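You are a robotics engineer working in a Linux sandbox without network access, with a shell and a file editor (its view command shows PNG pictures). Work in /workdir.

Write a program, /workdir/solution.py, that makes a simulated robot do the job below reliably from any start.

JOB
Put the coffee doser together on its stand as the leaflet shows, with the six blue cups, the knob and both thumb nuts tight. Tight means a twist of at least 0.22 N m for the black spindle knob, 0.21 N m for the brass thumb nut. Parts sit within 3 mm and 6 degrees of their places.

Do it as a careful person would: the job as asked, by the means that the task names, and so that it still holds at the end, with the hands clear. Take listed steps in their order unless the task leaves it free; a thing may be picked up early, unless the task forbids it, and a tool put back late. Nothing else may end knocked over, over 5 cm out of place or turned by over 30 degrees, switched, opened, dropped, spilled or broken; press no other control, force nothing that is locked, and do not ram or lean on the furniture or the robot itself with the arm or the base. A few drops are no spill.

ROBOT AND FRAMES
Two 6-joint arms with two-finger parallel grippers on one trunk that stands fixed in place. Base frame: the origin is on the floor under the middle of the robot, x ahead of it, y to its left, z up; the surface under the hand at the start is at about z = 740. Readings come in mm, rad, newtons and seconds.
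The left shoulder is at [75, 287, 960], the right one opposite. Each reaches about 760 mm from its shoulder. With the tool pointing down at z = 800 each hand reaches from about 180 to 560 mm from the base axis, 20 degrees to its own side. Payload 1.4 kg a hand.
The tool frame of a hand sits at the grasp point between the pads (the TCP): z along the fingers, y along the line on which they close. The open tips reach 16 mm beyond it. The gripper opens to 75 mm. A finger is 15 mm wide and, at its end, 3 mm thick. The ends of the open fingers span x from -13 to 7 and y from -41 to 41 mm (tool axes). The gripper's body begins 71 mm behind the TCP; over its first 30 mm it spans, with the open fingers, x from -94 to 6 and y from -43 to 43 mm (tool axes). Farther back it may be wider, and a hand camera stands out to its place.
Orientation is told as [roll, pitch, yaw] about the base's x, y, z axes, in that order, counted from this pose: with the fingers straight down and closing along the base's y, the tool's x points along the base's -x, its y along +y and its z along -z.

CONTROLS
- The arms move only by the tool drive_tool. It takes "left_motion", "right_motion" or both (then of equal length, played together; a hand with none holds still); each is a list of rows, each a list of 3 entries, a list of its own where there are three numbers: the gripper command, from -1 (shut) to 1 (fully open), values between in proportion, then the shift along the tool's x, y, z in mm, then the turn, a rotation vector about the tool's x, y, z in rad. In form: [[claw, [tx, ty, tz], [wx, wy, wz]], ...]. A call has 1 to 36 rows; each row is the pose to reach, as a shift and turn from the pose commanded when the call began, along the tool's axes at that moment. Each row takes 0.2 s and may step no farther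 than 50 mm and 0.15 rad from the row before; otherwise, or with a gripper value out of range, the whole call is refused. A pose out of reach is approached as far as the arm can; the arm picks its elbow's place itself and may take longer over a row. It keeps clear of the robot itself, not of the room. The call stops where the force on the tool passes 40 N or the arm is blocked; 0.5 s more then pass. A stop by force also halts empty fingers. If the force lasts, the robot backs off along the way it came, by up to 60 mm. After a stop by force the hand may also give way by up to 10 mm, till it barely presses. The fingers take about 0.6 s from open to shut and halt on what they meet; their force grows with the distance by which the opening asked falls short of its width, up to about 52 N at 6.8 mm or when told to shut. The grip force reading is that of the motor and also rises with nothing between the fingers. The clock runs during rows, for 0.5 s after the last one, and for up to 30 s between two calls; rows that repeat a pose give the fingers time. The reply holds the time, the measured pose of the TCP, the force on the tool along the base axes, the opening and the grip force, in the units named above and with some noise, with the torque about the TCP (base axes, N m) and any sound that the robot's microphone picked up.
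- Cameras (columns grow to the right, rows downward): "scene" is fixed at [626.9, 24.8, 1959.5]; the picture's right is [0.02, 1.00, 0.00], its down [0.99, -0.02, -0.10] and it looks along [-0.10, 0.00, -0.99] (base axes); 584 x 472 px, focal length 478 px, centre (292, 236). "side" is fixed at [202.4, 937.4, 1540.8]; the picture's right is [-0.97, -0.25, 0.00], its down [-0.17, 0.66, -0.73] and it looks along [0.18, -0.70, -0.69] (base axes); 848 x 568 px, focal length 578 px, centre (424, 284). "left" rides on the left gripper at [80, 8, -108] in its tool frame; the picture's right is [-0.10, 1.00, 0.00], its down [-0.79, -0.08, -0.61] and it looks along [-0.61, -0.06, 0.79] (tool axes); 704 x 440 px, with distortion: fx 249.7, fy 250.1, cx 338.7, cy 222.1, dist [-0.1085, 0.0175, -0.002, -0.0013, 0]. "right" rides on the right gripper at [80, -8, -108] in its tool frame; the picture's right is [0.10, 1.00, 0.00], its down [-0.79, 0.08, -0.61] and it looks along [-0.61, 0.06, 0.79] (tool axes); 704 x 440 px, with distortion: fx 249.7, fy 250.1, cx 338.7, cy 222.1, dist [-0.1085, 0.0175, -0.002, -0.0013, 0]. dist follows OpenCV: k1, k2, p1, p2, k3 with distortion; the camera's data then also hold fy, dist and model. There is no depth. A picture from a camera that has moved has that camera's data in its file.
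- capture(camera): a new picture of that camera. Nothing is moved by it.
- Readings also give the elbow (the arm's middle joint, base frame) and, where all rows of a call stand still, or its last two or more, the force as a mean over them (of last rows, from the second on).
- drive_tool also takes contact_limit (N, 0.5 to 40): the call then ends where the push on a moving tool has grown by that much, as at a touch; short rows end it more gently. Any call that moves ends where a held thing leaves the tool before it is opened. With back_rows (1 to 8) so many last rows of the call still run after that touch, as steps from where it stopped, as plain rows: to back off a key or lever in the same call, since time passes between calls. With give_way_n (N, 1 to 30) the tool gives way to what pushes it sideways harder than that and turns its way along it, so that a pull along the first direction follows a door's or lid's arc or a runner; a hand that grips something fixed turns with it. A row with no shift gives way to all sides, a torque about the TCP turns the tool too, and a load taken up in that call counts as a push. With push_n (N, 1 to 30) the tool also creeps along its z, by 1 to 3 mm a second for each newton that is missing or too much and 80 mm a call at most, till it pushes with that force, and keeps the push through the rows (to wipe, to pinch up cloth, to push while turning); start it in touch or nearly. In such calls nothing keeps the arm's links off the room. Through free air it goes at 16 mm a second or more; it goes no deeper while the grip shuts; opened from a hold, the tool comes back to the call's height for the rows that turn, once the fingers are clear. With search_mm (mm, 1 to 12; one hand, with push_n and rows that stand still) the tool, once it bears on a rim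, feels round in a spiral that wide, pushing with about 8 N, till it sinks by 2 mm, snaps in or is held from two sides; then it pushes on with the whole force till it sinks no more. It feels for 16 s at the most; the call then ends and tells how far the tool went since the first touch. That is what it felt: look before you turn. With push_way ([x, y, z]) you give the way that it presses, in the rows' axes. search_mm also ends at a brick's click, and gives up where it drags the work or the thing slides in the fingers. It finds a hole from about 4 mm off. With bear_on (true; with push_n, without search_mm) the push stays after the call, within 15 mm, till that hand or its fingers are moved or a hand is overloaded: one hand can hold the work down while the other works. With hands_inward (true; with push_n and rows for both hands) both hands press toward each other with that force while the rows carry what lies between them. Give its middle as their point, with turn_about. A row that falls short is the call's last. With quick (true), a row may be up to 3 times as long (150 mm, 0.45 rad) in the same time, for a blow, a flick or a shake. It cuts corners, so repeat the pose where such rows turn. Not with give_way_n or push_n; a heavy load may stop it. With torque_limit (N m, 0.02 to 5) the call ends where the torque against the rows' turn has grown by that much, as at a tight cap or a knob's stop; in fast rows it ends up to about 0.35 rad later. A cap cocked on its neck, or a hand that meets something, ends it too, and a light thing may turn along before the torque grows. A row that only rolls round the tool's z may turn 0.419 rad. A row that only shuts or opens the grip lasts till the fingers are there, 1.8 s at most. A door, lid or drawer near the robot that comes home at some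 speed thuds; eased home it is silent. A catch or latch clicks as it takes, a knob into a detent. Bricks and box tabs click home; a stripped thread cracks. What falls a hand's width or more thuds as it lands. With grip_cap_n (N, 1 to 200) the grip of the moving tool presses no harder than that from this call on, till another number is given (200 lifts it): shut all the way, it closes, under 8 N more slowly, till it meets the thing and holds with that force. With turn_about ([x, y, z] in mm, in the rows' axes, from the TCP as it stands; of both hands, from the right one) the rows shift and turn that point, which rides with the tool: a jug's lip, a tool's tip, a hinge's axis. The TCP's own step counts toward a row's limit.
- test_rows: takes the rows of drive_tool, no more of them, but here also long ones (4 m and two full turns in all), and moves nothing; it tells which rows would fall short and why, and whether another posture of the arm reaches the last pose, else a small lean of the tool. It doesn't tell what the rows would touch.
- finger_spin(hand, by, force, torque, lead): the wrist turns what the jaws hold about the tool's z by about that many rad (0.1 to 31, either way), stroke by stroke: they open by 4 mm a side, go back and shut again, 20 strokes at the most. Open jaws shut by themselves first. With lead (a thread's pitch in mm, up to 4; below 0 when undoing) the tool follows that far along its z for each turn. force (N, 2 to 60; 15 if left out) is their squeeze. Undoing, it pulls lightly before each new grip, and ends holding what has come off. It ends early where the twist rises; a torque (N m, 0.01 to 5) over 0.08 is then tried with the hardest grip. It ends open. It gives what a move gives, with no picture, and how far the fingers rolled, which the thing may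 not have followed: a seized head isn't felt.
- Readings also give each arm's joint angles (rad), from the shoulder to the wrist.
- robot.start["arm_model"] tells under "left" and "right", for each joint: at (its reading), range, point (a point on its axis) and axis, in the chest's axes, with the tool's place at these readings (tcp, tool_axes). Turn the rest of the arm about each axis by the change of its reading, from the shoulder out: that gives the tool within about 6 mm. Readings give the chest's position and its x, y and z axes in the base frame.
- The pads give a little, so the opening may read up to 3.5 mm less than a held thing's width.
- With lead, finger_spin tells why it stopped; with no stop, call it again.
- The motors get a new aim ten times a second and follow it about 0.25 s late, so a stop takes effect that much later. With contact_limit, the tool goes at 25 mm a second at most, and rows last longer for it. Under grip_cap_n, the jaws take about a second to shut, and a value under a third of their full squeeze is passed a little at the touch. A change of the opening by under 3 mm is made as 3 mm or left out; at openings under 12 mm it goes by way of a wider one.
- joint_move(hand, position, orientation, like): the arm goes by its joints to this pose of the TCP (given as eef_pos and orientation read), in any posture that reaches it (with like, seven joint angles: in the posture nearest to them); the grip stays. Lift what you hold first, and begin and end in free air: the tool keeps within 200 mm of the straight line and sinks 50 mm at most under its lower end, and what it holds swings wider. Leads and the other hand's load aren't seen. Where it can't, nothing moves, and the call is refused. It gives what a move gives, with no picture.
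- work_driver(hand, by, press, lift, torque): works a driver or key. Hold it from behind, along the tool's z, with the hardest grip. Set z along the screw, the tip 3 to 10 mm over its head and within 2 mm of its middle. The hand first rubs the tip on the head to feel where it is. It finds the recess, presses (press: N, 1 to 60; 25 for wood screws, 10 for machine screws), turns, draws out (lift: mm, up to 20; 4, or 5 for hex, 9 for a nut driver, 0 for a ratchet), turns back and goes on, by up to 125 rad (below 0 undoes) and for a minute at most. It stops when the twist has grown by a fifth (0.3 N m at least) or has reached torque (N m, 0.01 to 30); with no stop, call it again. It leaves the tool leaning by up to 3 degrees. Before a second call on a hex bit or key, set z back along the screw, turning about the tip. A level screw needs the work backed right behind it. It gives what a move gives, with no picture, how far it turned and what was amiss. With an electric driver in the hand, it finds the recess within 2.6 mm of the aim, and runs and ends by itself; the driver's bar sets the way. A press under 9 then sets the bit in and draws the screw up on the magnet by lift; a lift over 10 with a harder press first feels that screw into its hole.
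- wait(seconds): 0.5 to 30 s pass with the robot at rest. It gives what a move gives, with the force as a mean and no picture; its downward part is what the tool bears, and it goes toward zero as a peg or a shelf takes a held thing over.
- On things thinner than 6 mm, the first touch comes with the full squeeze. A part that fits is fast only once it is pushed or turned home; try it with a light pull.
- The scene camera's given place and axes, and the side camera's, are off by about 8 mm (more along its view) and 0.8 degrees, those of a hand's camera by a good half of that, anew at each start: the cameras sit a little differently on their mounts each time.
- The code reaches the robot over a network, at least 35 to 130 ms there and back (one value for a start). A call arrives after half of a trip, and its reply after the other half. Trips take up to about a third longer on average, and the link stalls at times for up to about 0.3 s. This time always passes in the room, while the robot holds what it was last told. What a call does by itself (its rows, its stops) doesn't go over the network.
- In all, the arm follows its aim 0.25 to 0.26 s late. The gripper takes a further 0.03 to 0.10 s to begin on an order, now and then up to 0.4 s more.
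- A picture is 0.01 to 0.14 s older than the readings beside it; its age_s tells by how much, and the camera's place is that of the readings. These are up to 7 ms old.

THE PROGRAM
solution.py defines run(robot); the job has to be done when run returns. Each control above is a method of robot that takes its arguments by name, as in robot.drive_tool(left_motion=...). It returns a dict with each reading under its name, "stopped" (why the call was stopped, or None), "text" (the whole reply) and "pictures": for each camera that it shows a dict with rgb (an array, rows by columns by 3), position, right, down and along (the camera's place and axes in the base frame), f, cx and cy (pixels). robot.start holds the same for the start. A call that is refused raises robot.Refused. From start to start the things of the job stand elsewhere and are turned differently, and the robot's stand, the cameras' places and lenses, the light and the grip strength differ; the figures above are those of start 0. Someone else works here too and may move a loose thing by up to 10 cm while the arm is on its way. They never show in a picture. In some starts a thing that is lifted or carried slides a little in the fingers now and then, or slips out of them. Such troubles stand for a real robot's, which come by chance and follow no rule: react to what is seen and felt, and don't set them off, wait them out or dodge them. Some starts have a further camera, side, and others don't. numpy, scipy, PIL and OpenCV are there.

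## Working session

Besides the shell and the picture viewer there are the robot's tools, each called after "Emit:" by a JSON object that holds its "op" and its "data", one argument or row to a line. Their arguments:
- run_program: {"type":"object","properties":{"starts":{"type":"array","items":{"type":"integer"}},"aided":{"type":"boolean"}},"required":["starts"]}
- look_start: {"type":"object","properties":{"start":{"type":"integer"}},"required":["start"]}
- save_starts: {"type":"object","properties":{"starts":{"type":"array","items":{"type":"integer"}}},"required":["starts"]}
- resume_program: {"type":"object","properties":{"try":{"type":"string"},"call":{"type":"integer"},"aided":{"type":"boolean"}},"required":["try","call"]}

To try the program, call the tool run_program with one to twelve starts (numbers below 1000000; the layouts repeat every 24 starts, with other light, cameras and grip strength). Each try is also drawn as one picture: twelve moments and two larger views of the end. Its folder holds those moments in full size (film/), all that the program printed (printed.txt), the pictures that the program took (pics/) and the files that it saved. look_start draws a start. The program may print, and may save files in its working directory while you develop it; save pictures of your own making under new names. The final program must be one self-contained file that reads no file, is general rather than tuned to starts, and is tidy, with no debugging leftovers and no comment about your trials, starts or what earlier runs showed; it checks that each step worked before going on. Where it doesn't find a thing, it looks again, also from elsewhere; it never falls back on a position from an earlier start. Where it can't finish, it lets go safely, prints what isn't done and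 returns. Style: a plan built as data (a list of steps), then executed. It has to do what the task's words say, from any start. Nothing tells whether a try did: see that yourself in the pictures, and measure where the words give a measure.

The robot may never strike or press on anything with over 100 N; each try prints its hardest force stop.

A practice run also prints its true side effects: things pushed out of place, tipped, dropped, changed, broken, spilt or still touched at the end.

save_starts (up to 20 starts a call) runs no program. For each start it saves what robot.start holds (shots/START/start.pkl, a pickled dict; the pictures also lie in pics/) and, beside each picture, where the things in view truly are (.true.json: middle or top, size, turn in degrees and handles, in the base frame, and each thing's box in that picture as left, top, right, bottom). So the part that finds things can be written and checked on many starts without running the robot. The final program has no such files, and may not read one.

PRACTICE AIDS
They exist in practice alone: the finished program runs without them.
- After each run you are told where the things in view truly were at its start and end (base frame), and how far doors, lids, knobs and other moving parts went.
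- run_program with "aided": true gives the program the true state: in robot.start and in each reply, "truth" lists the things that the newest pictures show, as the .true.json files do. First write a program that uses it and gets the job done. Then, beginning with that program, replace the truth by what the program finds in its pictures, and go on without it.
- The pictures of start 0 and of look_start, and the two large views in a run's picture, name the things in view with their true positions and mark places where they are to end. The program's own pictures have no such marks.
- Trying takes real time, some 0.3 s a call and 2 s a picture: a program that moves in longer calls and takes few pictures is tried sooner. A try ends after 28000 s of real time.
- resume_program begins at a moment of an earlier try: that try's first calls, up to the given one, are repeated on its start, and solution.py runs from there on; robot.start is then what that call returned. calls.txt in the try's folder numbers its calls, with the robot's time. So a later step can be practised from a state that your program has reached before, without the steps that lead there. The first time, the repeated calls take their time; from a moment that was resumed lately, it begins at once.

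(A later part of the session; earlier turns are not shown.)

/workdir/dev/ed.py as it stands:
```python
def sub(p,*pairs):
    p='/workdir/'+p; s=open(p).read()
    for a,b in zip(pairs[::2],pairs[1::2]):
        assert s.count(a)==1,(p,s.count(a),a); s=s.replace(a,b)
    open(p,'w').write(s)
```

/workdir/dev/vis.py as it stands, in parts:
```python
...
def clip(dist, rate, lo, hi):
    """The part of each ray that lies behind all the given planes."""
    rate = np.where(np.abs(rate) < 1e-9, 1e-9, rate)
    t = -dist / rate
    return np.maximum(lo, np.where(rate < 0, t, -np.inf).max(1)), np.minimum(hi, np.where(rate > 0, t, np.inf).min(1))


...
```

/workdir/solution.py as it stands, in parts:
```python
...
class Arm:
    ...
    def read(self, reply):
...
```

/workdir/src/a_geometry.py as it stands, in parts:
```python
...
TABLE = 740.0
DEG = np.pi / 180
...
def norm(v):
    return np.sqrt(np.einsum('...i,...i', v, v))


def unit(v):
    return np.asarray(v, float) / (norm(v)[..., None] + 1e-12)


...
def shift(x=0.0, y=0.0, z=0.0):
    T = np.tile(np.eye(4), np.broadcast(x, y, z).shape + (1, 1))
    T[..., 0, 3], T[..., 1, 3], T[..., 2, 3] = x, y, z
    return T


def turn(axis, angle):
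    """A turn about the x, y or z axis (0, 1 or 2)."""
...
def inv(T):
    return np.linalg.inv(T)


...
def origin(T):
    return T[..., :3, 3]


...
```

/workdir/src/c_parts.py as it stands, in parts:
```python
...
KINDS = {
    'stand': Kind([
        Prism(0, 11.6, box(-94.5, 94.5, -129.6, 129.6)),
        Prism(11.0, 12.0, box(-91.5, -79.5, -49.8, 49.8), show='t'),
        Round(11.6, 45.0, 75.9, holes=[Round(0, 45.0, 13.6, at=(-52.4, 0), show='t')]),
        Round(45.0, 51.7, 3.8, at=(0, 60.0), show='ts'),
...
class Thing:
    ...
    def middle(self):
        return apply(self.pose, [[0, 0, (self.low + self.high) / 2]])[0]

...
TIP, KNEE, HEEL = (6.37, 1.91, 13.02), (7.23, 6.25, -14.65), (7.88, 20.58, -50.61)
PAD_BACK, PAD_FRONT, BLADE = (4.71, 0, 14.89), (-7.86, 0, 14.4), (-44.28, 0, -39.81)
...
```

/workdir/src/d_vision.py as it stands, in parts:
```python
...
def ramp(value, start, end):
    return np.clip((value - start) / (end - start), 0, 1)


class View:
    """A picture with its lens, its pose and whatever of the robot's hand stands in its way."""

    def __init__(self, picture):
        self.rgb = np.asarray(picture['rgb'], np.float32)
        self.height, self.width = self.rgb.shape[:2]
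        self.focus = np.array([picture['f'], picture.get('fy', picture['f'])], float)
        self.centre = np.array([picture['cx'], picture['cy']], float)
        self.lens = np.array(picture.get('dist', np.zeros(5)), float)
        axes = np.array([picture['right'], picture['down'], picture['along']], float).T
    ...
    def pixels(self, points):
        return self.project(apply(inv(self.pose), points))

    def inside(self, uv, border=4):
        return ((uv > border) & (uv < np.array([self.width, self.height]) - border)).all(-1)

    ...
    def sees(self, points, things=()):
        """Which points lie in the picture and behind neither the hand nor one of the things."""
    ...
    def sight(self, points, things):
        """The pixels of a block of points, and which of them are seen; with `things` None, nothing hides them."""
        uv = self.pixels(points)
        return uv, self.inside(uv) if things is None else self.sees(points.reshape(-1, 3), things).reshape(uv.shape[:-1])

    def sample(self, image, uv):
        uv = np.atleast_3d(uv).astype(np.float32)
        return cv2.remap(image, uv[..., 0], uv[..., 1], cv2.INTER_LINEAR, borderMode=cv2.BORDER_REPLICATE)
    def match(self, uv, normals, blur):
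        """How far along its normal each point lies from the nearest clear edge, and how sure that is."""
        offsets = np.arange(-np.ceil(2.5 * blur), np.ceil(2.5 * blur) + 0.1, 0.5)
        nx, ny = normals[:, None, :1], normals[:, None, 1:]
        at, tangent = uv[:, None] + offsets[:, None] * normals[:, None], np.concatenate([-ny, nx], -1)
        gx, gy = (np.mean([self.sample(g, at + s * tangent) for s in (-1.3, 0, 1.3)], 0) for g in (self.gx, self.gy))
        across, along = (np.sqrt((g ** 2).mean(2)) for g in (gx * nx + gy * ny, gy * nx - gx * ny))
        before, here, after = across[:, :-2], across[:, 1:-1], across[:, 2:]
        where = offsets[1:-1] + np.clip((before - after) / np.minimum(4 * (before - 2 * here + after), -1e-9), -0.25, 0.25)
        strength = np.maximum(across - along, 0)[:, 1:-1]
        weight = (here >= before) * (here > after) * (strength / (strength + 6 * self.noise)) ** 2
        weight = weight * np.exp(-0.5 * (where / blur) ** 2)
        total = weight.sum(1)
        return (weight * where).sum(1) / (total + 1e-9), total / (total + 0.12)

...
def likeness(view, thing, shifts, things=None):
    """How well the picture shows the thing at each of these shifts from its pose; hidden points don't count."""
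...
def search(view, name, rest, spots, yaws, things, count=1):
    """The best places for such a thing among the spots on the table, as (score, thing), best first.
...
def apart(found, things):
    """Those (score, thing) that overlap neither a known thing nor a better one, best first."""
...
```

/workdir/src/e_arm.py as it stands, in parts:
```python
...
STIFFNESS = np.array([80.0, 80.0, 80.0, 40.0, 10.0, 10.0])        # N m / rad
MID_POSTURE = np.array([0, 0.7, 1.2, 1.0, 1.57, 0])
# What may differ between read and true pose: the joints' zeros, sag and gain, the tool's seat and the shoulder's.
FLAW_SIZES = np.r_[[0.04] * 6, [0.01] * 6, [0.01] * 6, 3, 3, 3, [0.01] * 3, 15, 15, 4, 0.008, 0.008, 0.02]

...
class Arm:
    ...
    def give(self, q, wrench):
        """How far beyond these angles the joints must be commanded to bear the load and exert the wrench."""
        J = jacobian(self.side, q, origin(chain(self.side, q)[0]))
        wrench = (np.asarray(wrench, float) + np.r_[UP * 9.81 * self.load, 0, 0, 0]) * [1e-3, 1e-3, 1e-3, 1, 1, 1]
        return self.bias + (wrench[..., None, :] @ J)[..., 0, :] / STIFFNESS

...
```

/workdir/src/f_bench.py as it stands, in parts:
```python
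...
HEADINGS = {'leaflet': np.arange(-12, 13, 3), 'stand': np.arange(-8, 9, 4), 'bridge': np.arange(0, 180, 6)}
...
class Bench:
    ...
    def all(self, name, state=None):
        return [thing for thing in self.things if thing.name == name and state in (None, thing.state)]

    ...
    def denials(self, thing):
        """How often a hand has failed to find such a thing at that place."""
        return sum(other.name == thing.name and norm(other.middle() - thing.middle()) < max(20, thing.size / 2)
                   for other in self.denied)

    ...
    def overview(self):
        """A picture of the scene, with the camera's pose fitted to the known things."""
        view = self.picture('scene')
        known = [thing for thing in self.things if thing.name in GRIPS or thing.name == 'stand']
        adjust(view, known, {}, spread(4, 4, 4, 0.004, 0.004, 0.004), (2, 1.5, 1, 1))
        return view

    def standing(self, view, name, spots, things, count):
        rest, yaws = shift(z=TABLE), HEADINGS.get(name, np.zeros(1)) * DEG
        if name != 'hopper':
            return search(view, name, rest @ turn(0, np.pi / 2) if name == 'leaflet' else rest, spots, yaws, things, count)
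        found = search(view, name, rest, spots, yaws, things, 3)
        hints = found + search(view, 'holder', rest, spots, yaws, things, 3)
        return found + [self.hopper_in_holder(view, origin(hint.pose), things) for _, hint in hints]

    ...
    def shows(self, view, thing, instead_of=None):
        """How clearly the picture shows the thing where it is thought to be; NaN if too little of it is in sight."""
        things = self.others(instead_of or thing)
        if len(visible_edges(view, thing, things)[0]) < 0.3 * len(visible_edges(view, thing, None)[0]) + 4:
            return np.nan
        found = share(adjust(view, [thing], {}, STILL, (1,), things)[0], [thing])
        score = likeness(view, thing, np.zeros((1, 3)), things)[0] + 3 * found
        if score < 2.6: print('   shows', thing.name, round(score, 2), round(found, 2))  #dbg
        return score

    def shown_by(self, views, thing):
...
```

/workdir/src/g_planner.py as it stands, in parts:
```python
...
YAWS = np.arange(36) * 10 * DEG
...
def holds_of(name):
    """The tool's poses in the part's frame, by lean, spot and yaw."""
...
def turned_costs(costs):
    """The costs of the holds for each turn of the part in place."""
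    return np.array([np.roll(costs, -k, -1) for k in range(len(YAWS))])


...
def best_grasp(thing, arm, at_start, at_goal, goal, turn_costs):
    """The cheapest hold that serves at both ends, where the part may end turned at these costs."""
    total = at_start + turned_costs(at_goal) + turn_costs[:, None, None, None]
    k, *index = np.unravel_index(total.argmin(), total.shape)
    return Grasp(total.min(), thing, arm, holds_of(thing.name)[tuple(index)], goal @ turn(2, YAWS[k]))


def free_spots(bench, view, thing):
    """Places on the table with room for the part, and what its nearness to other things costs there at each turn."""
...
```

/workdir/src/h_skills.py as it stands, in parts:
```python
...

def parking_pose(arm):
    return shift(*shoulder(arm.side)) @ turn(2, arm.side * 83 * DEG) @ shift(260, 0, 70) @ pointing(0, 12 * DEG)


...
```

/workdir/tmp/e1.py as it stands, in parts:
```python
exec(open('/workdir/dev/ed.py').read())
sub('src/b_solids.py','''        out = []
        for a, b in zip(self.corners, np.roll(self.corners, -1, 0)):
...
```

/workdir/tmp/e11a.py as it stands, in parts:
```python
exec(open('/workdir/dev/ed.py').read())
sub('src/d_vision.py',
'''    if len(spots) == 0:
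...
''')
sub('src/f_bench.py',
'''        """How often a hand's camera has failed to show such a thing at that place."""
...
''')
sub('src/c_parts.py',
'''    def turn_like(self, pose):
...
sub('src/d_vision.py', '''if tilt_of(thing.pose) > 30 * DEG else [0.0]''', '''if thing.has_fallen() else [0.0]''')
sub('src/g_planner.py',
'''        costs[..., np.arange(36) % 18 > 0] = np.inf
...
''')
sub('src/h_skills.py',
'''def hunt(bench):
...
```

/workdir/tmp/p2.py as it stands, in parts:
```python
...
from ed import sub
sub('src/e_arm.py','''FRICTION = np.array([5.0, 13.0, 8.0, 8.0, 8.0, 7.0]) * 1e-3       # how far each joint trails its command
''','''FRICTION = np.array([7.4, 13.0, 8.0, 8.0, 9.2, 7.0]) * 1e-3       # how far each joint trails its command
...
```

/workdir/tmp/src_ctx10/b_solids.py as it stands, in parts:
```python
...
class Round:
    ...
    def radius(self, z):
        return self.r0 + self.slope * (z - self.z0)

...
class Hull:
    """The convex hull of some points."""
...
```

```bash
cd /workdir; cat src/i_handling.py src/j_screwing.py src/k_plan.py
```

```text
# ---------------------------------------------------------------- taking and placing

SLANTS = np.array([0, 4, 8, 12, 16, 20]) * DEG
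NO_PUSH = np.zeros(6)
STOP_COST = 3.0


def raised(T, height):
    return shift(z=height) @ T


def part_pose(arm):
    return arm.pose() @ inv(arm.hold)


def misfit(arm, goal):
    return between(goal, part_pose(arm))


def over(thing, hold, height):
    """The tool's pose with the fingertips so high over the part's top, or so far out of the hopper's mouth."""
    way = thing.pose[:3, 2] if thing.name == 'hopper' else UP
    return shift(*way * (thing.high - GRIPS[thing.name].tip + height)) @ thing.pose @ hold


def confirm(bench, view, thing):
    """Makes sure that the part and its neighbours stand where they are thought to."""
    for other in bench.things:
        near = norm(other.middle() - thing.middle()) < 70 + other.reach + thing.reach
        needed = FAIR if other is thing else FAINT
        if other.state == 'loose' and near and bench.seek_near(view, other) < needed and bench.denials(other) < 2:
            bench.deny(other)
            raise Trouble(f'the {other.name} is not where it was')


def reach_for(bench, thing, arm, hold):
    """Brings the open fingers round the part."""
    grip, before = GRIPS[thing.name], thing.pose
    arm.opening = min(grip.width + grip.room + 16, OPEN)
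    travel(bench, arm, within_reach(arm, over(thing, hold, 30)))
    confirm(bench, bench.look(arm), thing)
    thing.turn_like(before)
    above = within_reach(arm, over(thing, hold, 4), TAUT)
    path = [*arm.line(above, 12), *arm.line(raised(thing.pose @ hold, 1.5), 7, above)]
    arm.drive(path, grip.width + grip.room + 4)
    bench.look(arm, {thing: spread(1, 1, 0, 0, 0, 0.02)} if thing.state == 'loose' else None)
    thing.turn_like(before)
    arm.settle(thing.pose @ hold, apply(inv(hold), [(0, 0, grip.tip)])[0], 1.0, 3)
    print('   settle', between(arm.pose(), thing.pose @ hold) * [1, 1, 1, 1e3, 1e3, 1e3])  #dbg


def take_hold(bench, thing, arm, hold):
    grip = GRIPS[thing.name]
    reach_for(bench, thing, arm, hold)
    arm.set_fingers(0.0)
    print('   gap', arm.gap, arm.reply[arm.hand + '_grasp_force'])  #dbg
    if abs(arm.gap - grip.width + 1) > 5:
        if thing.state == 'loose':
            bench.deny(thing)
        raise Trouble(f'the fingers have missed the {thing.name}')
    thing.state, arm.held, arm.hold, arm.least_gap = 'held', thing, inv(thing.pose) @ arm.pose(), arm.gap - 6
    bench.look(arm)
    print('   hold', between(hold, arm.hold) * [1, 1, 1, 1e3, 1e3, 1e3])  #dbg
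    arm.load = grip.mass


def pick(bench, grasp):
    thing, arm = grasp.thing, grasp.arm
    print('** pick', thing.name, origin(thing.pose), arm.hand, 'cost %.1f lean %.0f yaw %.0f -> %.0f' % (grasp.cost, np.degrees(np.arccos(-grasp.hold[2, 2])), wrap(yaw_of(thing.pose @ grasp.hold @ DOWN)) / DEG, wrap(yaw_of(grasp.goal @ grasp.hold @ DOWN)) / DEG), origin(grasp.hold), 'to', origin(grasp.goal), 'tilt %.0f -> %.0f t %.0f' % (tilt_of(thing.pose) / DEG, tilt_of(grasp.goal) / DEG, bench.robot.t))  #dbg
    take_hold(bench, thing, arm, grasp.hold)
    thing.source = thing.pose
    arm.drive(way_up(arm, 45, bench.things))


def bring(bench, arm, goal, mouth):
    """Carries the held part to just above the level, `mouth` mm over its goal, where it first meets something."""
    hold = arm.hold  #dbg
    travel(bench, arm, within_reach(arm, raised(goal, mouth + 18) @ arm.hold, 0.55))
    bench.look(arm)
    view = DEBUG.view  #dbg
    if bench.shows(view, arm.held) < 1.7: print('   NOT SHOWN')  #dbg
    arm.drive(arm.line(raised(goal, mouth + 4) @ arm.hold, 5))
    bench.look(arm)
    print('   slid', between(hold, arm.hold) * [1, 1, 1, 1e3, 1e3, 1e3])  #dbg


def wiggle(arm, part, radius, twist, force, rows=20):
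    """Presses the held part down while it circles round this pose and turns to and fro."""
    u = np.arange(1, rows + 1) / rows
    a, size = 2 * np.pi * u * rows / 8, np.minimum(1.3 * u + 0.2, 1) * (u < 0.95)
    poses = shift(radius * size * np.cos(a), radius * size * np.sin(a)) @ part @ turn(2, twist * size * np.sin(0.7 * a))
    arm.drive(arm.joints_for(poses @ arm.hold), wrench=[0, 0, -force, 0, 0, 0])


def lower(bench, arm, goal, mouth, twist, within):
    """Lowers the held part into its place.  Where it hangs, it is wiggled, or lifted and set down a little aside."""
    facing = turn(2, yaw_of(arm.pose() @ DOWN))[:2, :2]
    aside, stuck, miss = np.zeros(2), 0, misfit(arm, goal)
    lowest = miss[2]
    while stuck < 18:
        level = max(miss[2] - (7 if miss[2] > mouth - 3 else 9), -3)
        target = shift(*aside) @ goal @ turn(2, twist * np.sin(2.1 * stuck) * min(stuck / 4, 1))
        arm.drive(arm.line(raised(target, level) @ arm.hold, 3, raised(target, miss[2]) @ arm.hold), wrench=NO_PUSH)
        short = misfit(arm, goal)[2] > max(level + 4, within)
        if short:
            bench.look(arm)
        miss = misfit(arm, goal)
        print('   stuck' if short else '   at', stuck, miss * [1, 1, 1, 1e3, 1e3, 1e3], aside, arm.reply[arm.hand + '_ft_force'], arm.gap)  #dbg
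        if miss[2] < within:
            return
        engaged = miss[2] < mouth - 3
        if miss[2] < lowest - 2.5:
            lowest, aside = miss[2], np.clip(0.6 * miss[:2], -2, 2) if short and engaged else aside * (0.5 if engaged else 1)
            continue
        stuck += 1
        if stuck % 3 == 2:
            wiggle(arm, raised(goal, miss[2] - 1), 2.0 + 0.15 * stuck, twist, 1.5)
            miss, height = misfit(arm, goal), miss[2]
            if miss[2] < height - 2:
                continue
        spiral = np.sqrt(stuck - 1) * facing @ [1.2 * np.cos(2.4 * stuck), 0.7 * np.sin(2.4 * stuck)]
        aside = 0.4 * spiral if engaged else spiral - np.clip(0.4 * (miss[:2] - aside), -1.2, 1.2)
        arm.drive(arm.line(shift(*aside, miss[2] + 3) @ goal @ arm.hold, 3), wrench=NO_PUSH)
        miss = misfit(arm, goal)
    arm.drive(arm.line(raised(goal, mouth + 15) @ arm.hold, 5), wrench=NO_PUSH)
    raise Trouble(f'the {arm.held.name} does not go in')


def let_go(arm, state):
    """Opens the fingers and draws them off the part."""
    thing, hold, grip = arm.held, arm.hold, GRIPS[arm.held.name]
    arm.load = 0.0
    arm.drive([arm.q], rest=0)
    thing.pose, thing.state, arm.held = part_pose(arm), state, None
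    arm.set_fingers(grip.width + grip.room + 2)
    arm.drive(arm.line(within_reach(arm, over(thing, hold, 25), TAUT), 10))


def set_down(bench, arm, place):
    thing = arm.held
    bring(bench, arm, place, 4)
    arm.drive(arm.line(raised(place, -2.5) @ arm.hold, 2.5), wrench=NO_PUSH)
    print('   down', misfit(arm, place) * [1, 1, 1, 1e3, 1e3, 1e3])  #dbg
    let_go(arm, 'loose')
    thing.pose = upright(*origin(thing.pose)[:2], TABLE, yaw_of(thing.pose))
    bench.look(arm)


def slanted(goal, mouth, slant):
    """Where a part that is out of reach when level is let go: tipped toward the robot, just caught on its rods."""
    return raised(goal, mouth - 8) @ turn(0, -slant) if slant else goal


def move_aside(bench, part, ghosts=()):
    """Puts the part somewhere else on the table, if a hand can."""
    stand_back(bench)
    stop = best_stopover(bench, part, pick_costs(bench, part, bench.things), away=160, ghosts=ghosts)
    if stop.cost < np.inf:
        pick(bench, stop)
        set_down(bench, stop.arm, stop.goal)


def free_up(bench, part, ghosts=()):
    """Moves a neighbour away if that makes the part much easier to get at."""
    limit = least(pick_costs(bench, part, bench.things)) - 2 * STOP_COST
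    for other in bench.others(part) if limit > 0 else ():
        if other.state == 'loose' and other.name in GRIPS and norm(other.middle() - part.middle()) < 200 + other.size:
            if least(pick_costs(bench, part, bench.others(other))) < limit:
                return move_aside(bench, other, ghosts)


def loose_parts(bench, name):
    if bench.gone(bench.overview()) or not bench.all(name, 'loose'):
        hunt(bench)
    if not bench.all(name, 'loose'):
        raise Trouble(f'the {name} is nowhere to be seen')
    return bench.all(name, 'loose')


def fetch(bench, name, goal, mouth):
    """Picks up such a part in a hold that serves at the goal, after a stop on the table if that is better."""
    for stops_left in (2, 1, 0):
        at_start = {part: pick_costs(bench, part, bench.things) for part in loose_parts(bench, name)}
        part, grasps, at_goal = min(at_start, key=lambda part: least(at_start[part])), [], {}
        if stops_left and least(at_start[part]) == np.inf:
            free_up(bench, part)
            continue
        things = bench.others(part) if len(at_start) == 1 else bench.things
        for slant, arm in product(SLANTS if name == 'bridge' else [0], bench.arms):
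            end, own = slanted(goal, mouth, slant), hold_costs(arm, name)
            costs = place_costs(arm, name, end, things, (8 if slant else mouth) + 8, own < np.inf) + slant / (2.5 * DEG)
            grasps += [best_grasp(part, arm, at_start[part][arm], costs, end, like_turns(name)) for part in at_start]
            costs = (turned_costs(costs) + like_turns(name)[:, None, None, None]).min(0) + own
            at_goal[arm] = np.minimum(costs, at_goal.get(arm, np.inf))
        grasp = min(grasps, key=cost_of)
        if stops_left and least(at_start[part]) + least(at_goal) + STOP_COST + 2 < grasp.cost:
            stand_back(bench)
            stop = best_stopover(bench, part, at_start[part], at_goal)
            print('   direct %.1f stop %.1f' % (grasp.cost, stop.cost))  #dbg
            if stop.cost + STOP_COST < grasp.cost:
                pick(bench, stop)
                set_down(bench, stop.arm, stop.goal)
                continue
        if grasp.cost == np.inf:
            raise Trouble(f'no hand can take the {name} to its place')
        pick(bench, grasp)
        return grasp


def sits_right(bench, arm, thing, goal, step):
    """Measures where the part that was let go has come to rest, and tells whether that is its place."""
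    thing.pose = goal
    view = bench.look(arm, {thing: spread(0.7, 0.7, 1.5, 0.01, 0.01, 0.02)})
    bench.search_for(view, thing, goal, spread(1.5, 1.5, 4 + step.mouth / 4, 0.04, 0.04, 0.02))
    miss = between(goal, thing.pose)
    print('   end', miss * [1, 1, 1, 1e3, 1e3, 1e3], bench.shows(view, thing), DEBUG.truth(bench, thing.name)[:6])  #dbg
    return norm(miss[:2]) < 2.5 and miss[2] < step.within + 1.5 and tilt_of(thing.pose) < 4 * DEG


def put_on(bench, step):
    """Puts a part on the stand, and takes hold of it again if it doesn't come to sit right."""
    goal = bench.one('stand').pose @ step.place
    grasp = fetch(bench, step.part, goal, step.mouth)
    arm, thing, level = grasp.arm, grasp.thing, tilt_of(grasp.goal) < DEG
    mouth = step.mouth if level else 8
    bring(bench, arm, grasp.goal, mouth)
    for again in range(3):
        if again:
            take_hold(bench, thing, arm, grasp.hold)
        lower(bench, arm, grasp.goal, mouth, step.twist * DEG, step.within if level else 3.5)
        let_go(arm, 'placed')
        if sits_right(bench, arm, thing, grasp.goal if level else goal @ turn(2, yaw_of(inv(goal) @ grasp.goal)), step):
            return
    raise Trouble(f'the {thing.name} does not sit right')


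# ---------------------------------------------------------------- screwing

PITCH = {'knob': 1.5, 'nut': 1.25}
TWIST = 0.40        # N m as read: what is aimed at, since the joints' friction shows in the readings
TIGHT = 0.30        # N m as read: what has to be reached at least


def best_stroke(bench, thing, seat):
    """The arm, the hold and the first and last yaw for long and easy strokes."""
    strokes = []
    for arm in bench.arms:
        costs = (hold_costs(arm, thing.name) + place_costs(arm, thing.name, seat, bench.others(thing), 15))[:, 0]
        for steps in range(2, 14):
            runs = np.array([np.roll(costs, k, -1) for k in range(steps + 1)])
            total = (runs.max(0) + runs.mean(0)) / 2 + 60 / steps
            lean, first = np.unravel_index(total.argmin(), total.shape)
            strokes.append((total.min(), arm, holds_of(thing.name)[lean, 0, 0], YAWS[first], YAWS[first] - steps * YAWS[1]))
    cost, *stroke = min(strokes, key=lambda stroke: stroke[0])
    print('** stroke', stroke[0].hand, 'cost %.1f lean %.0f' % (cost, np.degrees(np.arccos(-stroke[1][2, 2]))), np.array(stroke[2:]) / DEG, 't', bench.robot.t)  #dbg
    if cost == np.inf:
        raise Trouble(f'no hand can turn the {thing.name}')
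    return stroke


class Screwing:
    """Turns a knob or nut down stroke by stroke, about its own axis, with the hand leaning as its reach needs."""

    def __init__(self, bench, thing, seat):
        self.bench, self.thing, self.seat, self.grip = bench, thing, seat, GRIPS[thing.name]
        self.arm, self.hold, self.first, self.last = best_stroke(bench, thing, seat)
        self.height = max(between(seat, thing.pose)[2], 0)

    def tool(self, yaw, height):
        return self.seat @ upright(0, 0, height, yaw) @ self.hold

    def yaw(self):
        middle = (self.first + self.last) / 2
        return middle + wrap(yaw_of(inv(self.seat) @ self.arm.pose() @ inv(self.hold)) - middle)

    def swing(self, start, end, step, drop=0.0):
        """The path of readings from one yaw to another, at about `step` rad a row."""
        u = eased(int(abs(end - start) / step) + 2)
        return self.arm.joints_for(self.tool(start + (end - start) * u, self.height - drop * u))

    def measure(self):
        self.thing.pose = raised(self.seat, self.height)
        self.bench.look(self.arm, {self.thing: spread(0.3, 0.3, 1.0, 0.005, 0.005, 0)})
        print('   height %.1f seen' % self.height, between(self.seat, self.thing.pose)[:3], misfit_tool(self))  #dbg
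        self.height = max(between(self.seat, self.thing.pose)[2], 0)

    def turn_down(self):
        """One stroke.  Tells whether it met resistance."""
        lead = PITCH[self.thing.name] / (2 * np.pi)
        path = self.swing(self.first, self.last, 0.06 if self.height < 1.3 else 0.1, lead * (self.first - self.last))
        try:
            self.arm.drive(path, 0.0, [0, 0, -1, 0, 0, 0], rest=0, torque_limit=0.2)
            met = False
        except Trouble as e:
            print('   met', e)  #dbg
            met = True
        print('   stroke yaw %.0f gap %.1f' % (self.yaw() / DEG, self.arm.gap), self.arm.reply[self.arm.hand + '_ft_force'], self.arm.reply[self.arm.hand + '_moment'], misfit_tool(self))  #dbg
        if self.arm.gap < self.grip.width - 7:
            raise Trouble(f'the fingers have missed the {self.thing.name}')
        self.height = max(self.height - lead * (self.first - self.yaw()), 0)
        return met

    def go_back(self):
        self.arm.drive(self.swing(self.yaw(), self.first, 0.1), self.grip.width + self.grip.room + 2, rest=1)

    def tighten(self):
        """Turns on in small steps.  Gives the twist that both the reading and the wrist's give have shown twice."""
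        arm, twists = self.arm, [0.0]
        arm.set_fingers(0.0)
        for yaw in np.arange(self.first, self.last, -2.5 * DEG)[1:25]:
            arm.drive(arm.joints_for(self.tool(yaw, self.height)[None]), wrench=NO_PUSH, rest=3)
            wound = STIFFNESS[5] * (abs(arm.aim - arm.q - arm.bias)[5] - 2 * FRICTION[5])
            twists = sorted(twists + [min(arm.reply[arm.hand + '_moment'][2], wound)])
            print('   twist', arm.reply[arm.hand + '_moment'][2], '%.2f yaw %.1f' % (wound, (self.yaw() - self.first) / DEG), (arm.aim - arm.q) * 1e3, arm.bias * 1e3, arm.gap)  #dbg
            if twists[-2] > TWIST or (len(twists) > 9 and twists[-1] < 0.15):
                break
        arm.drive([arm.q], wrench=NO_PUSH, rest=0)
        return twists[-2]

    def run(self):
        self.thing.pose = raised(self.seat, self.height)
        reach_for(self.bench, self.thing, self.arm, turn(2, self.first) @ self.hold)
        for count in range(1, int(12 * 2 * np.pi / (self.first - self.last))):
            met = self.turn_down()
            self.go_back()
            if met or count % 4 == 0:
                self.measure()
            if met and self.tighten() > TIGHT:
                break
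            if met:
                self.go_back()
        else:
            raise Trouble(f'the {self.thing.name} does not get tight')
        self.arm.set_fingers(self.grip.width + self.grip.room + 2)
        self.measure()
        self.arm.drive(way_up(self.arm, 45, self.bench.things))
        self.arm.anchor()
        if self.height > 2.5:
            raise Trouble(f'the {self.thing.name} is stuck above its seat')


def misfit_tool(s): return between(s.tool(s.yaw(), s.height), s.arm.pose()) * [1, 1, 1, 1e3, 1e3, 1e3]  #dbg
def screw_down(bench, step):
    seat = bench.one('stand').pose @ step.place
    thing = min(bench.all(step.part, 'placed'), key=lambda thing: norm(thing.middle() - origin(seat)))
    Screwing(bench, thing, seat).run()
    print('   tight', DEBUG.truth(bench, thing.name))  #dbg


# ---------------------------------------------------------------- the plan

def make_room(bench, _):
    """Moves those parts aside that would be hard to get at once the doser has grown."""
    ghosts = [Thing(step.part, bench.one('stand').pose @ step.place) for step in PLAN if step.action is put_on]
    order = [ghost.name for ghost in ghosts]

    def cost_in_turn(part):
        before = ghosts[:order.index(part.name) + order.count(part.name) - 1]
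        left = [thing for thing in bench.things if thing.name not in order[:len(before) + 1]]
        return least(pick_costs(bench, part, before + left))

    for part in [thing for thing in bench.things if thing.name in order]:
        if cost_in_turn(part) > STOP_COST + 2:
            free_up(bench, part, ghosts)
            if cost_in_turn(part) > least(pick_costs(bench, part, bench.things)) + STOP_COST:
                move_aside(bench, part, ghosts)


# place: where the part is to end, in the stand's frame.  mouth: how far over that it first meets something.
# twist: by how many degrees it is turned to and fro where it hangs.  within: how near its place it has to get.
Step = namedtuple('Step', 'action part place mouth twist within', defaults=(0, 0, 1.2))
PLAN = [
    Step(make_room, 'parts', None),
    Step(put_on, 'plate', upright(0, 0, 45), 84, 2),
    Step(put_on, 'rotor', upright(0, 0, 55), 74, 4),
    *[Step(put_on, 'cup', upright(*pocket, 55), 8) for pocket in POCKETS[[0, 1, 5, 2, 4, 3]]],
    Step(put_on, 'disc', upright(0, 0, 91), 38, 4),
    *[Step(put_on, 'spacer', upright(*post, 58), 70) for post in POSTS],
    Step(put_on, 'knob', upright(0, 0, 121), 8, 0, 4),
    Step(screw_down, 'knob', upright(0, 0, 115)),
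    Step(put_on, 'bridge', upright(52, 0, 103, 90 * DEG), 25, 0.5),
    *[step for post in POSTS for step in (Step(put_on, 'nut', upright(*post, 121), 7, 0, 3),
                                          Step(screw_down, 'nut', upright(*post, 115)))],
    Step(put_on, 'hopper', upright(52, 0, 102), 13, 0, 2),
    Step(put_on, 'lid', upright(52, 0, 179), 7, 0, 2),
]


def recover(bench):
    """Gets both hands empty and out of the way."""
    for arm in bench.arms:
        if arm.held and not arm.grips():
            bench.things.remove(arm.held)
            arm.held, arm.load = None, 0.0
        if arm.opening == 0 and not arm.held:
            arm.set_fingers(min(arm.gap + 12, OPEN))
        if arm.pose()[2, 3] < TABLE + 230:
            arm.drive(way_up(arm, 90 if arm.held else 45, bench.things))
        arm.anchor()
        if arm.held:
            put_aside(bench, arm)
    stand_back(bench)


def put_aside(bench, arm):
    """Sets the held part down on a free spot, or else where it came from."""
    thing = arm.held
    thing.pose = part_pose(arm)
    hold = between(holds_of(thing.name), arm.hold)
    distance = norm(hold[..., :3]) + 100 * norm(hold[..., 3:])
    stop = best_stopover(bench, thing, {arm: np.where(distance == distance.min(), 0, np.inf)})
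    set_down(bench, arm, stop.goal if stop.cost < np.inf else thing.source)


def attempt(bench, action, *arguments):
    """Tries an action a few times and tells whether it has worked."""
    for count in range(6):
        try:
            if count:
                recover(bench)
                hunt(bench)
            action(bench, *arguments)
            return True
        except (Trouble, np.linalg.LinAlgError) as trouble:
            print('Trouble:', trouble)
    return False


def run(robot):
    bench, steps = Bench(robot), list(PLAN)
    if attempt(bench, prepare):
        while steps and attempt(bench, steps[0].action, steps[0]):
            steps.pop(0)
            DEBUG.save(bench, 's%02d' % (len(PLAN) - len(steps)))  #dbg
    attempt(bench, recover)
    for step in steps:
        print('Not done:', step.action.__name__.replace('_', ' '), 'the', step.part)
```

```bash
cd /workdir; ls /tmp/bash_jobs.1000/cac165f812aa; ps aux | grep p6 | head; wc tmp/o1.txt tmp/o2.txt; cat tmp/p6.py; cat tmp/short.sh; cat dev/debug.py; cat tmp/full.py
```

```text
pid
stderr
stdout
waiter
agent    11351  0.0  0.0   4320  2664 ?        S    11:31   0:00 grep p6
0 0 0 tmp/o1.txt
0 0 0 tmp/o2.txt
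0 0 0 total
# dry planning from saved ready states
exec(open('/workdir/tmp/off.py').read())
import io,contextlib
class V:
    def pixels(s,P): return P
    def colour_score(s,c,P): return 1.0*(P[...,0]>s.edge)*(P[...,1]<600)
for run in sys.argv[1:]:
    b=load(run,'ready'); b.robot.t=0
    S=b.one('stand').pose; v=V(); v.edge=S[0,3]-273
    out=[]
    def stand_back(b): pass
    b.overview=lambda:v; b.gone=lambda v:[]
    def hunt(b): pass
    def pick(b,g):
        g.arm.held=g.thing; out.append('%s:%s%.0f/%.0f%s'%(g.thing.name[:3],g.arm.hand[0],g.cost,np.degrees(np.arccos(-g.hold[2,2])),'~%.0f,%.0f'%(tilt_of(g.goal)/DEG,norm(origin(g.hold)[:2])) if g.thing.name=='bridge' else ''))
    def set_down(b,arm,pl): arm.held.pose=pl; arm.held=None; out[-1]+='>(%.0f,%.0f)'%tuple(origin(pl)[:2])
    t0=time.time()
    for st in PLAN:
        goal=None if st.place is None else S@st.place
        try:
          with contextlib.redirect_stdout(io.StringIO()):
            if st.action is make_room: make_room(b,st); out.append('|')
            elif st.action is put_on:
                g=fetch(b,st.part,goal,st.mouth); g.thing.pose=goal; g.thing.state='placed'; g.arm.held=None; last=g.thing
            else:
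                last.pose=goal; k=best_stroke(b,last,goal); out.append('[%s%.0f/%.0f]'%(k[0].hand[0],(k[2]-k[3])/DEG,np.degrees(np.arccos(-k[1][2,2]))))
        except Trouble as e:
            out.append('!!'+st.part+' '+str(e)[:8]); l=b.all(st.part,'loose')
            last=l[0] if l else Thing(st.part,goal); last.pose=goal; last.state='placed'
    print('L%d'%(int(run.split('start')[1])%24),run,' '.join(out),flush=True)
sed -E ':a; s/ (pla|rot|cup|dis|spa|kno|nut|hop|lid):[lr][0-3]\/[0-9]+( |$)/ /; ta'
import pickle,os,time,sys
np.set_printoptions(precision=1,suppress=True,linewidth=200)
class Counting:
    def __init__(s,robot): s._r=robot; s.n=0; s.start=robot.start; s.Refused=robot.Refused; s.truth=None; s.t=0
    def __getattr__(s,k):
        f=getattr(s._r,k)
        def g(**kw):
            s.n+=1; r=f(**kw)
            if r.get('truth'): s.truth=r['truth']
            s.t=r.get('t',s.t)
            if k=='capture': s.pic=r['pictures'][kw['camera']]
            t=r.get('text','')
            odd=[l for l in t.split('\n') if l and not l.startswith(('t:','left_','right_','chest')) and 'joints allow' not in l]
            if odd and k!='capture': print('   [%d %s] %s'%(s.n,k,' | '.join(odd)[:400]))
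            return r
        return g
class Debug:
    looks=[];drives=[]
    def drive(s,arm,start,path,wrench):
        s.drives.append(dict(n=arm.robot.n,hand=arm.hand,start=start,path=path,q=arm.q,aim=arm.aim,drag=arm.drag,load=arm.load,bias=arm.bias,wrench=wrench,F=np.r_[arm.reply[arm.hand+'_ft_force'],arm.reply[arm.hand+'_moment']],held=arm.held and arm.held.name))
        pickle.dump(s.drives,open('drives.pkl','wb'))
    def look(s,bench,arm,view,predicted):
        r=bench.robot; d=between(predicted,view.pose); s.view=view
        sup=' '.join('%s%.2f'%(t.name[:3],v.mean()) for t,v in view.support.items() if t.state!='loose' or norm(t.middle()-origin(arm.pose()))<100)
        print('   look#%d %s d'%(r.n,arm.hand[0]),d[:3],d[3:]*1e3,sup)
        s.looks.append(dict(n=r.n,hand=arm.hand,pose=view.pose,mount=arm.mount,gap=arm.gap,q=arm.q,load=arm.load,things=[(t.name,t.pose,t.state) for t in bench.things],pic={k:v for k,v in r.pic.items() if k!='rgb'},truth=r.truth))
        pickle.dump(s.looks,open('looks.pkl','wb'))
    def truth(s,bench,name):
        return [(t['centre'],t['yaw'],t['tilt']) for t in (bench.robot.truth or []) if name in t['name']]
    def save(s,bench,tag):
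        robot=bench.robot
        bench.robot=None
        for a in bench.arms: a.robot=None
        try:
            import copyreg
            st=dict(things=[(t.name,t.pose,t.state) for t in bench.things],tc=bench.table_colours,denied=[(t.name,t.pose) for t in bench.denied],arms=[{k:(bench.things.index(v) if k=='held' and v else v) for k,v in a.__dict__.items() if k not in('reply','robot')} for a in bench.arms],n=robot.n)
            pickle.dump(st,open('state_%s.pkl'%tag,'wb')); print('== state',tag,'call',robot.n,'t',robot.t)
        finally:
            bench.robot=robot
            for a in bench.arms: a.robot=robot
    def load(s,bench,st):
        bench.things=[]
        for n,p,state in st['things']:
            if n=='spindle': continue
            if n=='platform': n='trunk'
            t=Thing(n,p);t.state=state;bench.things.append(t)
        bench.table_colours=st['tc']; bench.denied=[Thing(*d) for d in st.get('denied',[])]
        for a,d in zip(bench.arms,st['arms']):
            a.__dict__.update(d)
            if d['held'] is not None: a.held=bench.things[d['held']]
        bench.robot.n=st['n']
DEBUG=Debug()
_run=run
def run(robot):
    import traceback
    out=sys.stdout; sys.stdout=open('log.txt','w',buffering=1); r=Counting(robot); t0=time.process_time()
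    try: _run(r)
    except Exception: traceback.print_exc(file=sys.stdout); raise
    finally:
        print('END t',r.t,'calls',r.n,'cpu',time.process_time()-t0); sys.stdout=out
        print(''.join(l for l in open('log.txt') if l.startswith(('Trouble','Not done','END')))[:900])
```

```bash
cd /workdir; cat > dev/final.py <<'E'
import glob,sys
src=''.join(open(f).read() for f in sorted(glob.glob('/workdir/src/*.py')))
src=''.join(l for l in src.splitlines(True) if '#dbg' not in l)
out=sys.argv[1] if len(sys.argv)>1 else '/workdir/solution.py'
open(out,'w').write(src)
compile(src,'solution.py','exec')
E
python3 - <<'E'
exec(open('/workdir/dev/ed.py').read())
sub('src/j_screwing.py',"""        except Trouble as e:
            print('   met', e)  #dbg
""","""        except Trouble:
""")
E
python3 dev/final.py tmp/final.py; awk 'length>120' tmp/final.py | wc -l; awk 'length>120 {print length": "$0}' tmp/final.py; python3 -m pyflakes tmp/final.py; python3 -m pycodestyle --max-line-length=130 tmp/final.py; grep -n -i "debug\|trial\|print(" tmp/final.py
```

```text
25
124:                 out.append((np.c_[self.at + self.radius(z) * u, np.full(len(u), z)], np.c_[-u[:, 1], u[:, 0], 0 * u[:, 0]]))
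121: TOPPLED = {'cup': 90 * DEG, 'spacer': 90 * DEG, 'hopper': 67.2 * DEG}      # how far a tall part tilts when it falls over
122: FINGER = [Hull([TIP, KNEE, PAD_BACK, PAD_FRONT, (-7.9, 2, 13), (7.2, 0, -14.65), (-27.4, 0, -14.65), (-27.4, 5, -14.65)]),
121:         return uv, self.inside(uv) if things is None else self.sees(points.reshape(-1, 3), things).reshape(uv.shape[:-1])
123:         where = offsets[1:-1] + np.clip((before - after) / np.minimum(4 * (before - 2 * here + after), -1e-9), -0.25, 0.25)
123:                 across, along = (np.sqrt((g ** 2).mean(2)) for g in (self.gx * c + self.gy * s, self.gy * c - self.gx * s))
129:         tries = np.vstack([best, (best[:, None] + scale * random.normal(size=(len(best), count, 6)) @ scatter.T).reshape(-1, 6)])
122:         self.sightings.append((self.q, self.load, camera, information @ np.linalg.inv(np.eye(6) + scatter @ information)))
121:             for moving in ([3], [4], [3, 4], [3, 4, 5], [0, 3, 4, 5], [2, 3, 4, 5], [1, 2, 3, 4, 5], [0, 1, 2, 3, 4, 5]):
124:                 step[moving] = np.linalg.solve((J[:, moving].T * weights) @ J[:, moving], (J[:, moving].T * weights) @ miss)
122:             step, lag = best[1] / max(1, np.abs(best[1]).max() / 0.04), self.aim - self.q - self.give(self.q, np.zeros(6))
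123:             return search(view, name, rest @ turn(0, np.pi / 2) if name == 'leaflet' else rest, spots, yaws, things, count)
125:         return apart([(score - 0.3 * (self.denials(thing) + (way == self.fallen)), thing) for score, thing in found], things)
123:         return {name: kind.count - len(self.all(name)) for name, kind in KINDS.items() if kind.count > len(self.all(name))}
122:             if thing.state == 'loose' and norm(np.cross(unit(thing.middle() - eye), links - eye)).min() > 60 + thing.size:
121:         """Takes a picture with the hand's camera and learns from it the hand's pose and those of the things in sight."""
122:     return points, np.r_[np.tile(3 * ramp(finger[:, 2], -10, -50), 2), [3] * len(body), [6] * len(stalk), [1] * len(case)]
123:     links = [joints[:, k, None] + shares * (joints[:, k + 1, None] - joints[:, k, None]) * 0.8 ** (k == 2) for k in (2, 3)]
127:     spots = [spot for spot in free_spots(bench, bench.overview(), thing) if norm(origin(spot[0]) - origin(thing.pose)) >= away]
128:             turn_costs = turn_costs + np.min([(turned_costs(at_stop[arm]) + at_goal[arm]).min((1, 2, 3)) for arm in at_goal], 0)
124:         return min((best_grasp(thing, arm, at_start[arm], at_stop[arm], pose, turn_costs) for arm in at_start), key=cost_of)
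124:             for ahead, aside, height, yaw, lean in [(-40, 90, 200, -35, 30), (-130, 0, 150, 0, 35), (-40, -90, 200, 35, 30),
125:                                                     (-150, -120, 130, 50, 8), (-150, 120, 130, -50, 8), (20, 0, 190, 0, 42)]]
125:             lowest, aside = miss[2], np.clip(0.6 * miss[:2], -2, 2) if short and engaged else aside * (0.5 if engaged else 1)
124:             strokes.append((total.min(), arm, holds_of(thing.name)[lean, 0, 0], YAWS[first], YAWS[first] - steps * YAWS[1]))
1961:            print('Trouble:', trouble)
1972:        print('Not done:', step.action.__name__.replace('_', ' '), 'the', step.part)
python3.13: No module named pyflakes
python3.13: No module named pycodestyle
```

```bash
cd /workdir; cp -r src tmp/src_ctx11; python3 - <<'E'
exec(open('/workdir/dev/ed.py').read())
sub('src/b_solids.py',
"""                out.append((np.c_[self.at + self.radius(z) * u, np.full(len(u), z)], np.c_[-u[:, 1], u[:, 0], 0 * u[:, 0]]))
""","""                points = np.c_[self.at + self.radius(z) * u, np.full(len(u), z)]
                out.append((points, np.c_[-u[:, 1], u[:, 0], np.zeros(len(u))]))
""")
sub('src/c_parts.py',
"""TOPPLED = {'cup': 90 * DEG, 'spacer': 90 * DEG, 'hopper': 67.2 * DEG}      # how far a tall part tilts when it falls over
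""","""TOPPLED = {'cup': 90 * DEG, 'spacer': 90 * DEG, 'hopper': 67.2 * DEG}      # the tilt of a part that has fallen over
""",
"""FINGER = [Hull([TIP, KNEE, PAD_BACK, PAD_FRONT, (-7.9, 2, 13), (7.2, 0, -14.65), (-27.4, 0, -14.65), (-27.4, 5, -14.65)]),
          Hull([KNEE, HEEL, BLADE, (7.2, 0, -14.65), (-27.4, 0, -14.65), (-27.4, 5, -14.65), (-44.3, 10, -39.8)]
               + [(x, y, -71) for x in (7.9, -60) for y in (0, 20.6)])]
""","""WAIST = [KNEE, (7.2, 0, -14.65), (-27.4, 0, -14.65), (-27.4, 5, -14.65)]
FINGER = [Hull([TIP, PAD_BACK, PAD_FRONT, (-7.9, 2, 13), *WAIST]),
          Hull([*WAIST, HEEL, BLADE, (-44.3, 10, -39.8), *product((7.9, -60), (0, 20.6), [-71])])]
""")
sub('src/d_vision.py',
"""        uv = self.pixels(points)
        return uv, self.inside(uv) if things is None else self.sees(points.reshape(-1, 3), things).reshape(uv.shape[:-1])
""","""        uv = self.pixels(points)
        if things is None:
            return uv, self.inside(uv)
        return uv, self.sees(points.reshape(-1, 3), things).reshape(uv.shape[:-1])
""",
"""        where = offsets[1:-1] + np.clip((before - after) / np.minimum(4 * (before - 2 * here + after), -1e-9), -0.25, 0.25)
""","""        curvature = np.minimum(before - 2 * here + after, -2.5e-10)
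        where = offsets[1:-1] + np.clip((before - after) / (4 * curvature), -0.25, 0.25)
""",
"""        across, along = (np.sqrt((g ** 2).mean(2)) for g in (gx * nx + gy * ny, gy * nx - gx * ny))
""","""        across, along = split_gradient(gx, gy, nx, ny)
""",
"""                across, along = (np.sqrt((g ** 2).mean(2)) for g in (self.gx * c + self.gy * s, self.gy * c - self.gx * s))
""","""                across, along = split_gradient(self.gx, self.gy, c, s)
""",
"""class View:
""","""def split_gradient(gx, gy, nx, ny):
    \"\"\"How fast the colour changes across and along a line with this normal.\"\"\"
    return [np.sqrt((g ** 2).mean(2)) for g in (gx * nx + gy * ny, gy * nx - gx * ny)]


class View:
""",
"""        tries = np.vstack([best, (best[:, None] + scale * random.normal(size=(len(best), count, 6)) @ scatter.T).reshape(-1, 6)])
""","""        tries = best[:, None] + scale * random.normal(size=(len(best), count, 6)) @ scatter.T
        tries = np.vstack([best, tries.reshape(-1, 6)])
""")
sub('src/e_arm.py',
"""        self.sightings.append((self.q, self.load, camera, information @ np.linalg.inv(np.eye(6) + scatter @ information)))
""","""        information = information @ np.linalg.inv(np.eye(6) + scatter @ information)
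        self.sightings.append((self.q, self.load, camera, information))
""",
"""            for moving in ([3], [4], [3, 4], [3, 4, 5], [0, 3, 4, 5], [2, 3, 4, 5], [1, 2, 3, 4, 5], [0, 1, 2, 3, 4, 5]):
                step = np.zeros(6)
                step[moving] = np.linalg.solve((J[:, moving].T * weights) @ J[:, moving], (J[:, moving].T * weights) @ miss)
""","""            for moving in NUDGED_JOINTS:
                step, weighted = np.zeros(6), J[:, moving].T * weights
                step[moving] = np.linalg.solve(weighted @ J[:, moving], weighted @ miss)
""",
"""            step, lag = best[1] / max(1, np.abs(best[1]).max() / 0.04), self.aim - self.q - self.give(self.q, np.zeros(6))
""","""            step = best[1] / max(1, np.abs(best[1]).max() / 0.04)
            lag = self.aim - self.q - self.give(self.q, np.zeros(6))
""",
"""MID_POSTURE = np.array([0, 0.7, 1.2, 1.0, 1.57, 0])
""","""MID_POSTURE = np.array([0, 0.7, 1.2, 1.0, 1.57, 0])
NUDGED_JOINTS = [3], [4], [3, 4], [3, 4, 5], [0, 3, 4, 5], [2, 3, 4, 5], [1, 2, 3, 4, 5], [0, 1, 2, 3, 4, 5]
""")
sub('src/f_bench.py',
"""        rest, yaws = shift(z=TABLE), HEADINGS.get(name, np.zeros(1)) * DEG
        if name != 'hopper':
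            return search(view, name, rest @ turn(0, np.pi / 2) if name == 'leaflet' else rest, spots, yaws, things, count)
""","""        rest, yaws = shift(z=TABLE) @ turn(0, 90 * DEG * (name == 'leaflet')), HEADINGS.get(name, np.zeros(1)) * DEG
        if name != 'hopper':
            return search(view, name, rest, spots, yaws, things, count)
""",
"""        return apart([(score - 0.3 * (self.denials(thing) + (way == self.fallen)), thing) for score, thing in found], things)
""","""        found = [(score - 0.3 * (self.denials(thing) + (way == self.fallen)), thing) for score, thing in found]
        return apart(found, things)
""",
"""        return {name: kind.count - len(self.all(name)) for name, kind in KINDS.items() if kind.count > len(self.all(name))}
""","""        counts = {name: kind.count - len(self.all(name)) for name, kind in KINDS.items()}
        return {name: count for name, count in counts.items() if count > 0}
""",
"""            if thing.state == 'loose' and norm(np.cross(unit(thing.middle() - eye), links - eye)).min() > 60 + thing.size:
""","""            in_sight = norm(np.cross(unit(thing.middle() - eye), links - eye)).min() > 60 + thing.size
            if thing.state == 'loose' and in_sight:
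""",
"""        \"\"\"Takes a picture with the hand's camera and learns from it the hand's pose and those of the things in sight.\"\"\"
""","""        \"\"\"Takes a picture with the hand's camera and learns from it where the hand and the things in sight are.\"\"\"
""",
"""        score = likeness(view, thing, np.zeros((1, 3)), things)[0] + 3 * found
        if score < 2.6: print('   shows', thing.name, round(score, 2), round(found, 2))  #dbg
        return score
""","""        return likeness(view, thing, np.zeros((1, 3)), things)[0] + 3 * found
""")
sub('src/g_planner.py',
"""    return points, np.r_[np.tile(3 * ramp(finger[:, 2], -10, -50), 2), [3] * len(body), [6] * len(stalk), [1] * len(case)]
""","""    room = np.r_[np.tile(3 * ramp(finger[:, 2], -10, -50), 2), [3] * len(body), [6] * len(stalk), [1] * len(case)]
    return points, room
""",
"""    links = [joints[:, k, None] + shares * (joints[:, k + 1, None] - joints[:, k, None]) * 0.8 ** (k == 2) for k in (2, 3)]
""","""    links = [joints[:, k, None] + shares * (joints[:, k + 1, None] - joints[:, k, None]) * length
             for k, length in ((2, 0.8), (3, 1.0))]
""",
"""    spots = [spot for spot in free_spots(bench, bench.overview(), thing) if norm(origin(spot[0]) - origin(thing.pose)) >= away]
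""","""    spots = free_spots(bench, bench.overview(), thing)
    spots = [spot for spot in spots if norm(origin(spot[0]) - origin(thing.pose)) >= away]
""",
"""            turn_costs = turn_costs + np.min([(turned_costs(at_stop[arm]) + at_goal[arm]).min((1, 2, 3)) for arm in at_goal], 0)
        return min((best_grasp(thing, arm, at_start[arm], at_stop[arm], pose, turn_costs) for arm in at_start), key=cost_of)
""","""            onward = [(turned_costs(at_stop[arm]) + at_goal[arm]).min((1, 2, 3)) for arm in at_goal]
            turn_costs = turn_costs + np.min(onward, 0)
        grasps = [best_grasp(thing, arm, at_start[arm], at_stop[arm], pose, turn_costs) for arm in at_start]
        return min(grasps, key=cost_of)
""")
sub('src/h_skills.py',
"""            for ahead, aside, height, yaw, lean in [(-40, 90, 200, -35, 30), (-130, 0, 150, 0, 35), (-40, -90, 200, 35, 30),
                                                    (-150, -120, 130, 50, 8), (-150, 120, 130, -50, 8), (20, 0, 190, 0, 42)]]
""","""            for ahead, aside, height, yaw, lean in STAND_VIEWS]
""",
"""def parking_pose(arm):
""","""# The hand's poses for looking at the stand: so far ahead of, beside and over it, with yaw and lean in degrees.
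STAND_VIEWS = [(-40, 90, 200, -35, 30), (-130, 0, 150, 0, 35), (-40, -90, 200, 35, 30),
               (-150, -120, 130, 50, 8), (-150, 120, 130, -50, 8), (20, 0, 190, 0, 42)]


def parking_pose(arm):
""")
sub('src/i_handling.py',
"""            lowest, aside = miss[2], np.clip(0.6 * miss[:2], -2, 2) if short and engaged else aside * (0.5 if engaged else 1)
            continue
""","""            lowest = miss[2]
            if engaged:
                aside = np.clip(0.6 * miss[:2], -2, 2) if short else aside / 2
            continue
""")
sub('src/j_screwing.py',
"""            strokes.append((total.min(), arm, holds_of(thing.name)[lean, 0, 0], YAWS[first], YAWS[first] - steps * YAWS[1]))
""","""            hold = holds_of(thing.name)[lean, 0, 0]
            strokes.append((total.min(), arm, hold, YAWS[first], YAWS[first] - steps * YAWS[1]))
""")
sub('src/k_plan.py',"except (Trouble, np.linalg.LinAlgError) as trouble:","except (Trouble, ValueError) as trouble:")
E
python3 dev/final.py tmp/final.py; awk 'length>120 {print length": "$0}' tmp/final.py
cat > dev/unused.py <<'E'
import ast,re,sys,collections
src=open(sys.argv[1]).read(); t=ast.parse(src)
loads=collections.Counter()
for n in ast.walk(t):
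    if isinstance(n,ast.Name) and isinstance(n.ctx,ast.Load): loads[n.id]+=1
    if isinstance(n,ast.Attribute) and isinstance(n.ctx,ast.Load): loads[n.attr]+=1
for n in ast.walk(t):
    if isinstance(n,(ast.FunctionDef,ast.ClassDef)) and not loads[n.name] and not n.name.startswith('__'): print('def',n.name)
    if isinstance(n,ast.Attribute) and isinstance(n.ctx,ast.Store) and not loads[n.attr]: print('attr',n.attr)
    if isinstance(n,ast.FunctionDef):
        L={m.id for m in ast.walk(n) if isinstance(m,ast.Name) and isinstance(m.ctx,ast.Load)}
        for m in ast.walk(n):
            if isinstance(m,ast.Name) and isinstance(m.ctx,ast.Store) and m.id not in L and m.id!='_': print('local',n.name,m.id)
            if isinstance(m,ast.arg) and m.arg not in L and m.arg not in('_','self'): print('arg',n.name,m.arg)
for n in t.body:
    if isinstance(n,ast.Assign):
        for m in ast.walk(n):
            if isinstance(m,ast.Name) and isinstance(m.ctx,ast.Store) and not loads[m.id]: print('global',m.id)
E
python3 dev/unused.py tmp/final.py; cat tmp/o1.txt tmp/o2.txt | sh tmp/short.sh | cut -c1-250
```

```text
(no output)
```

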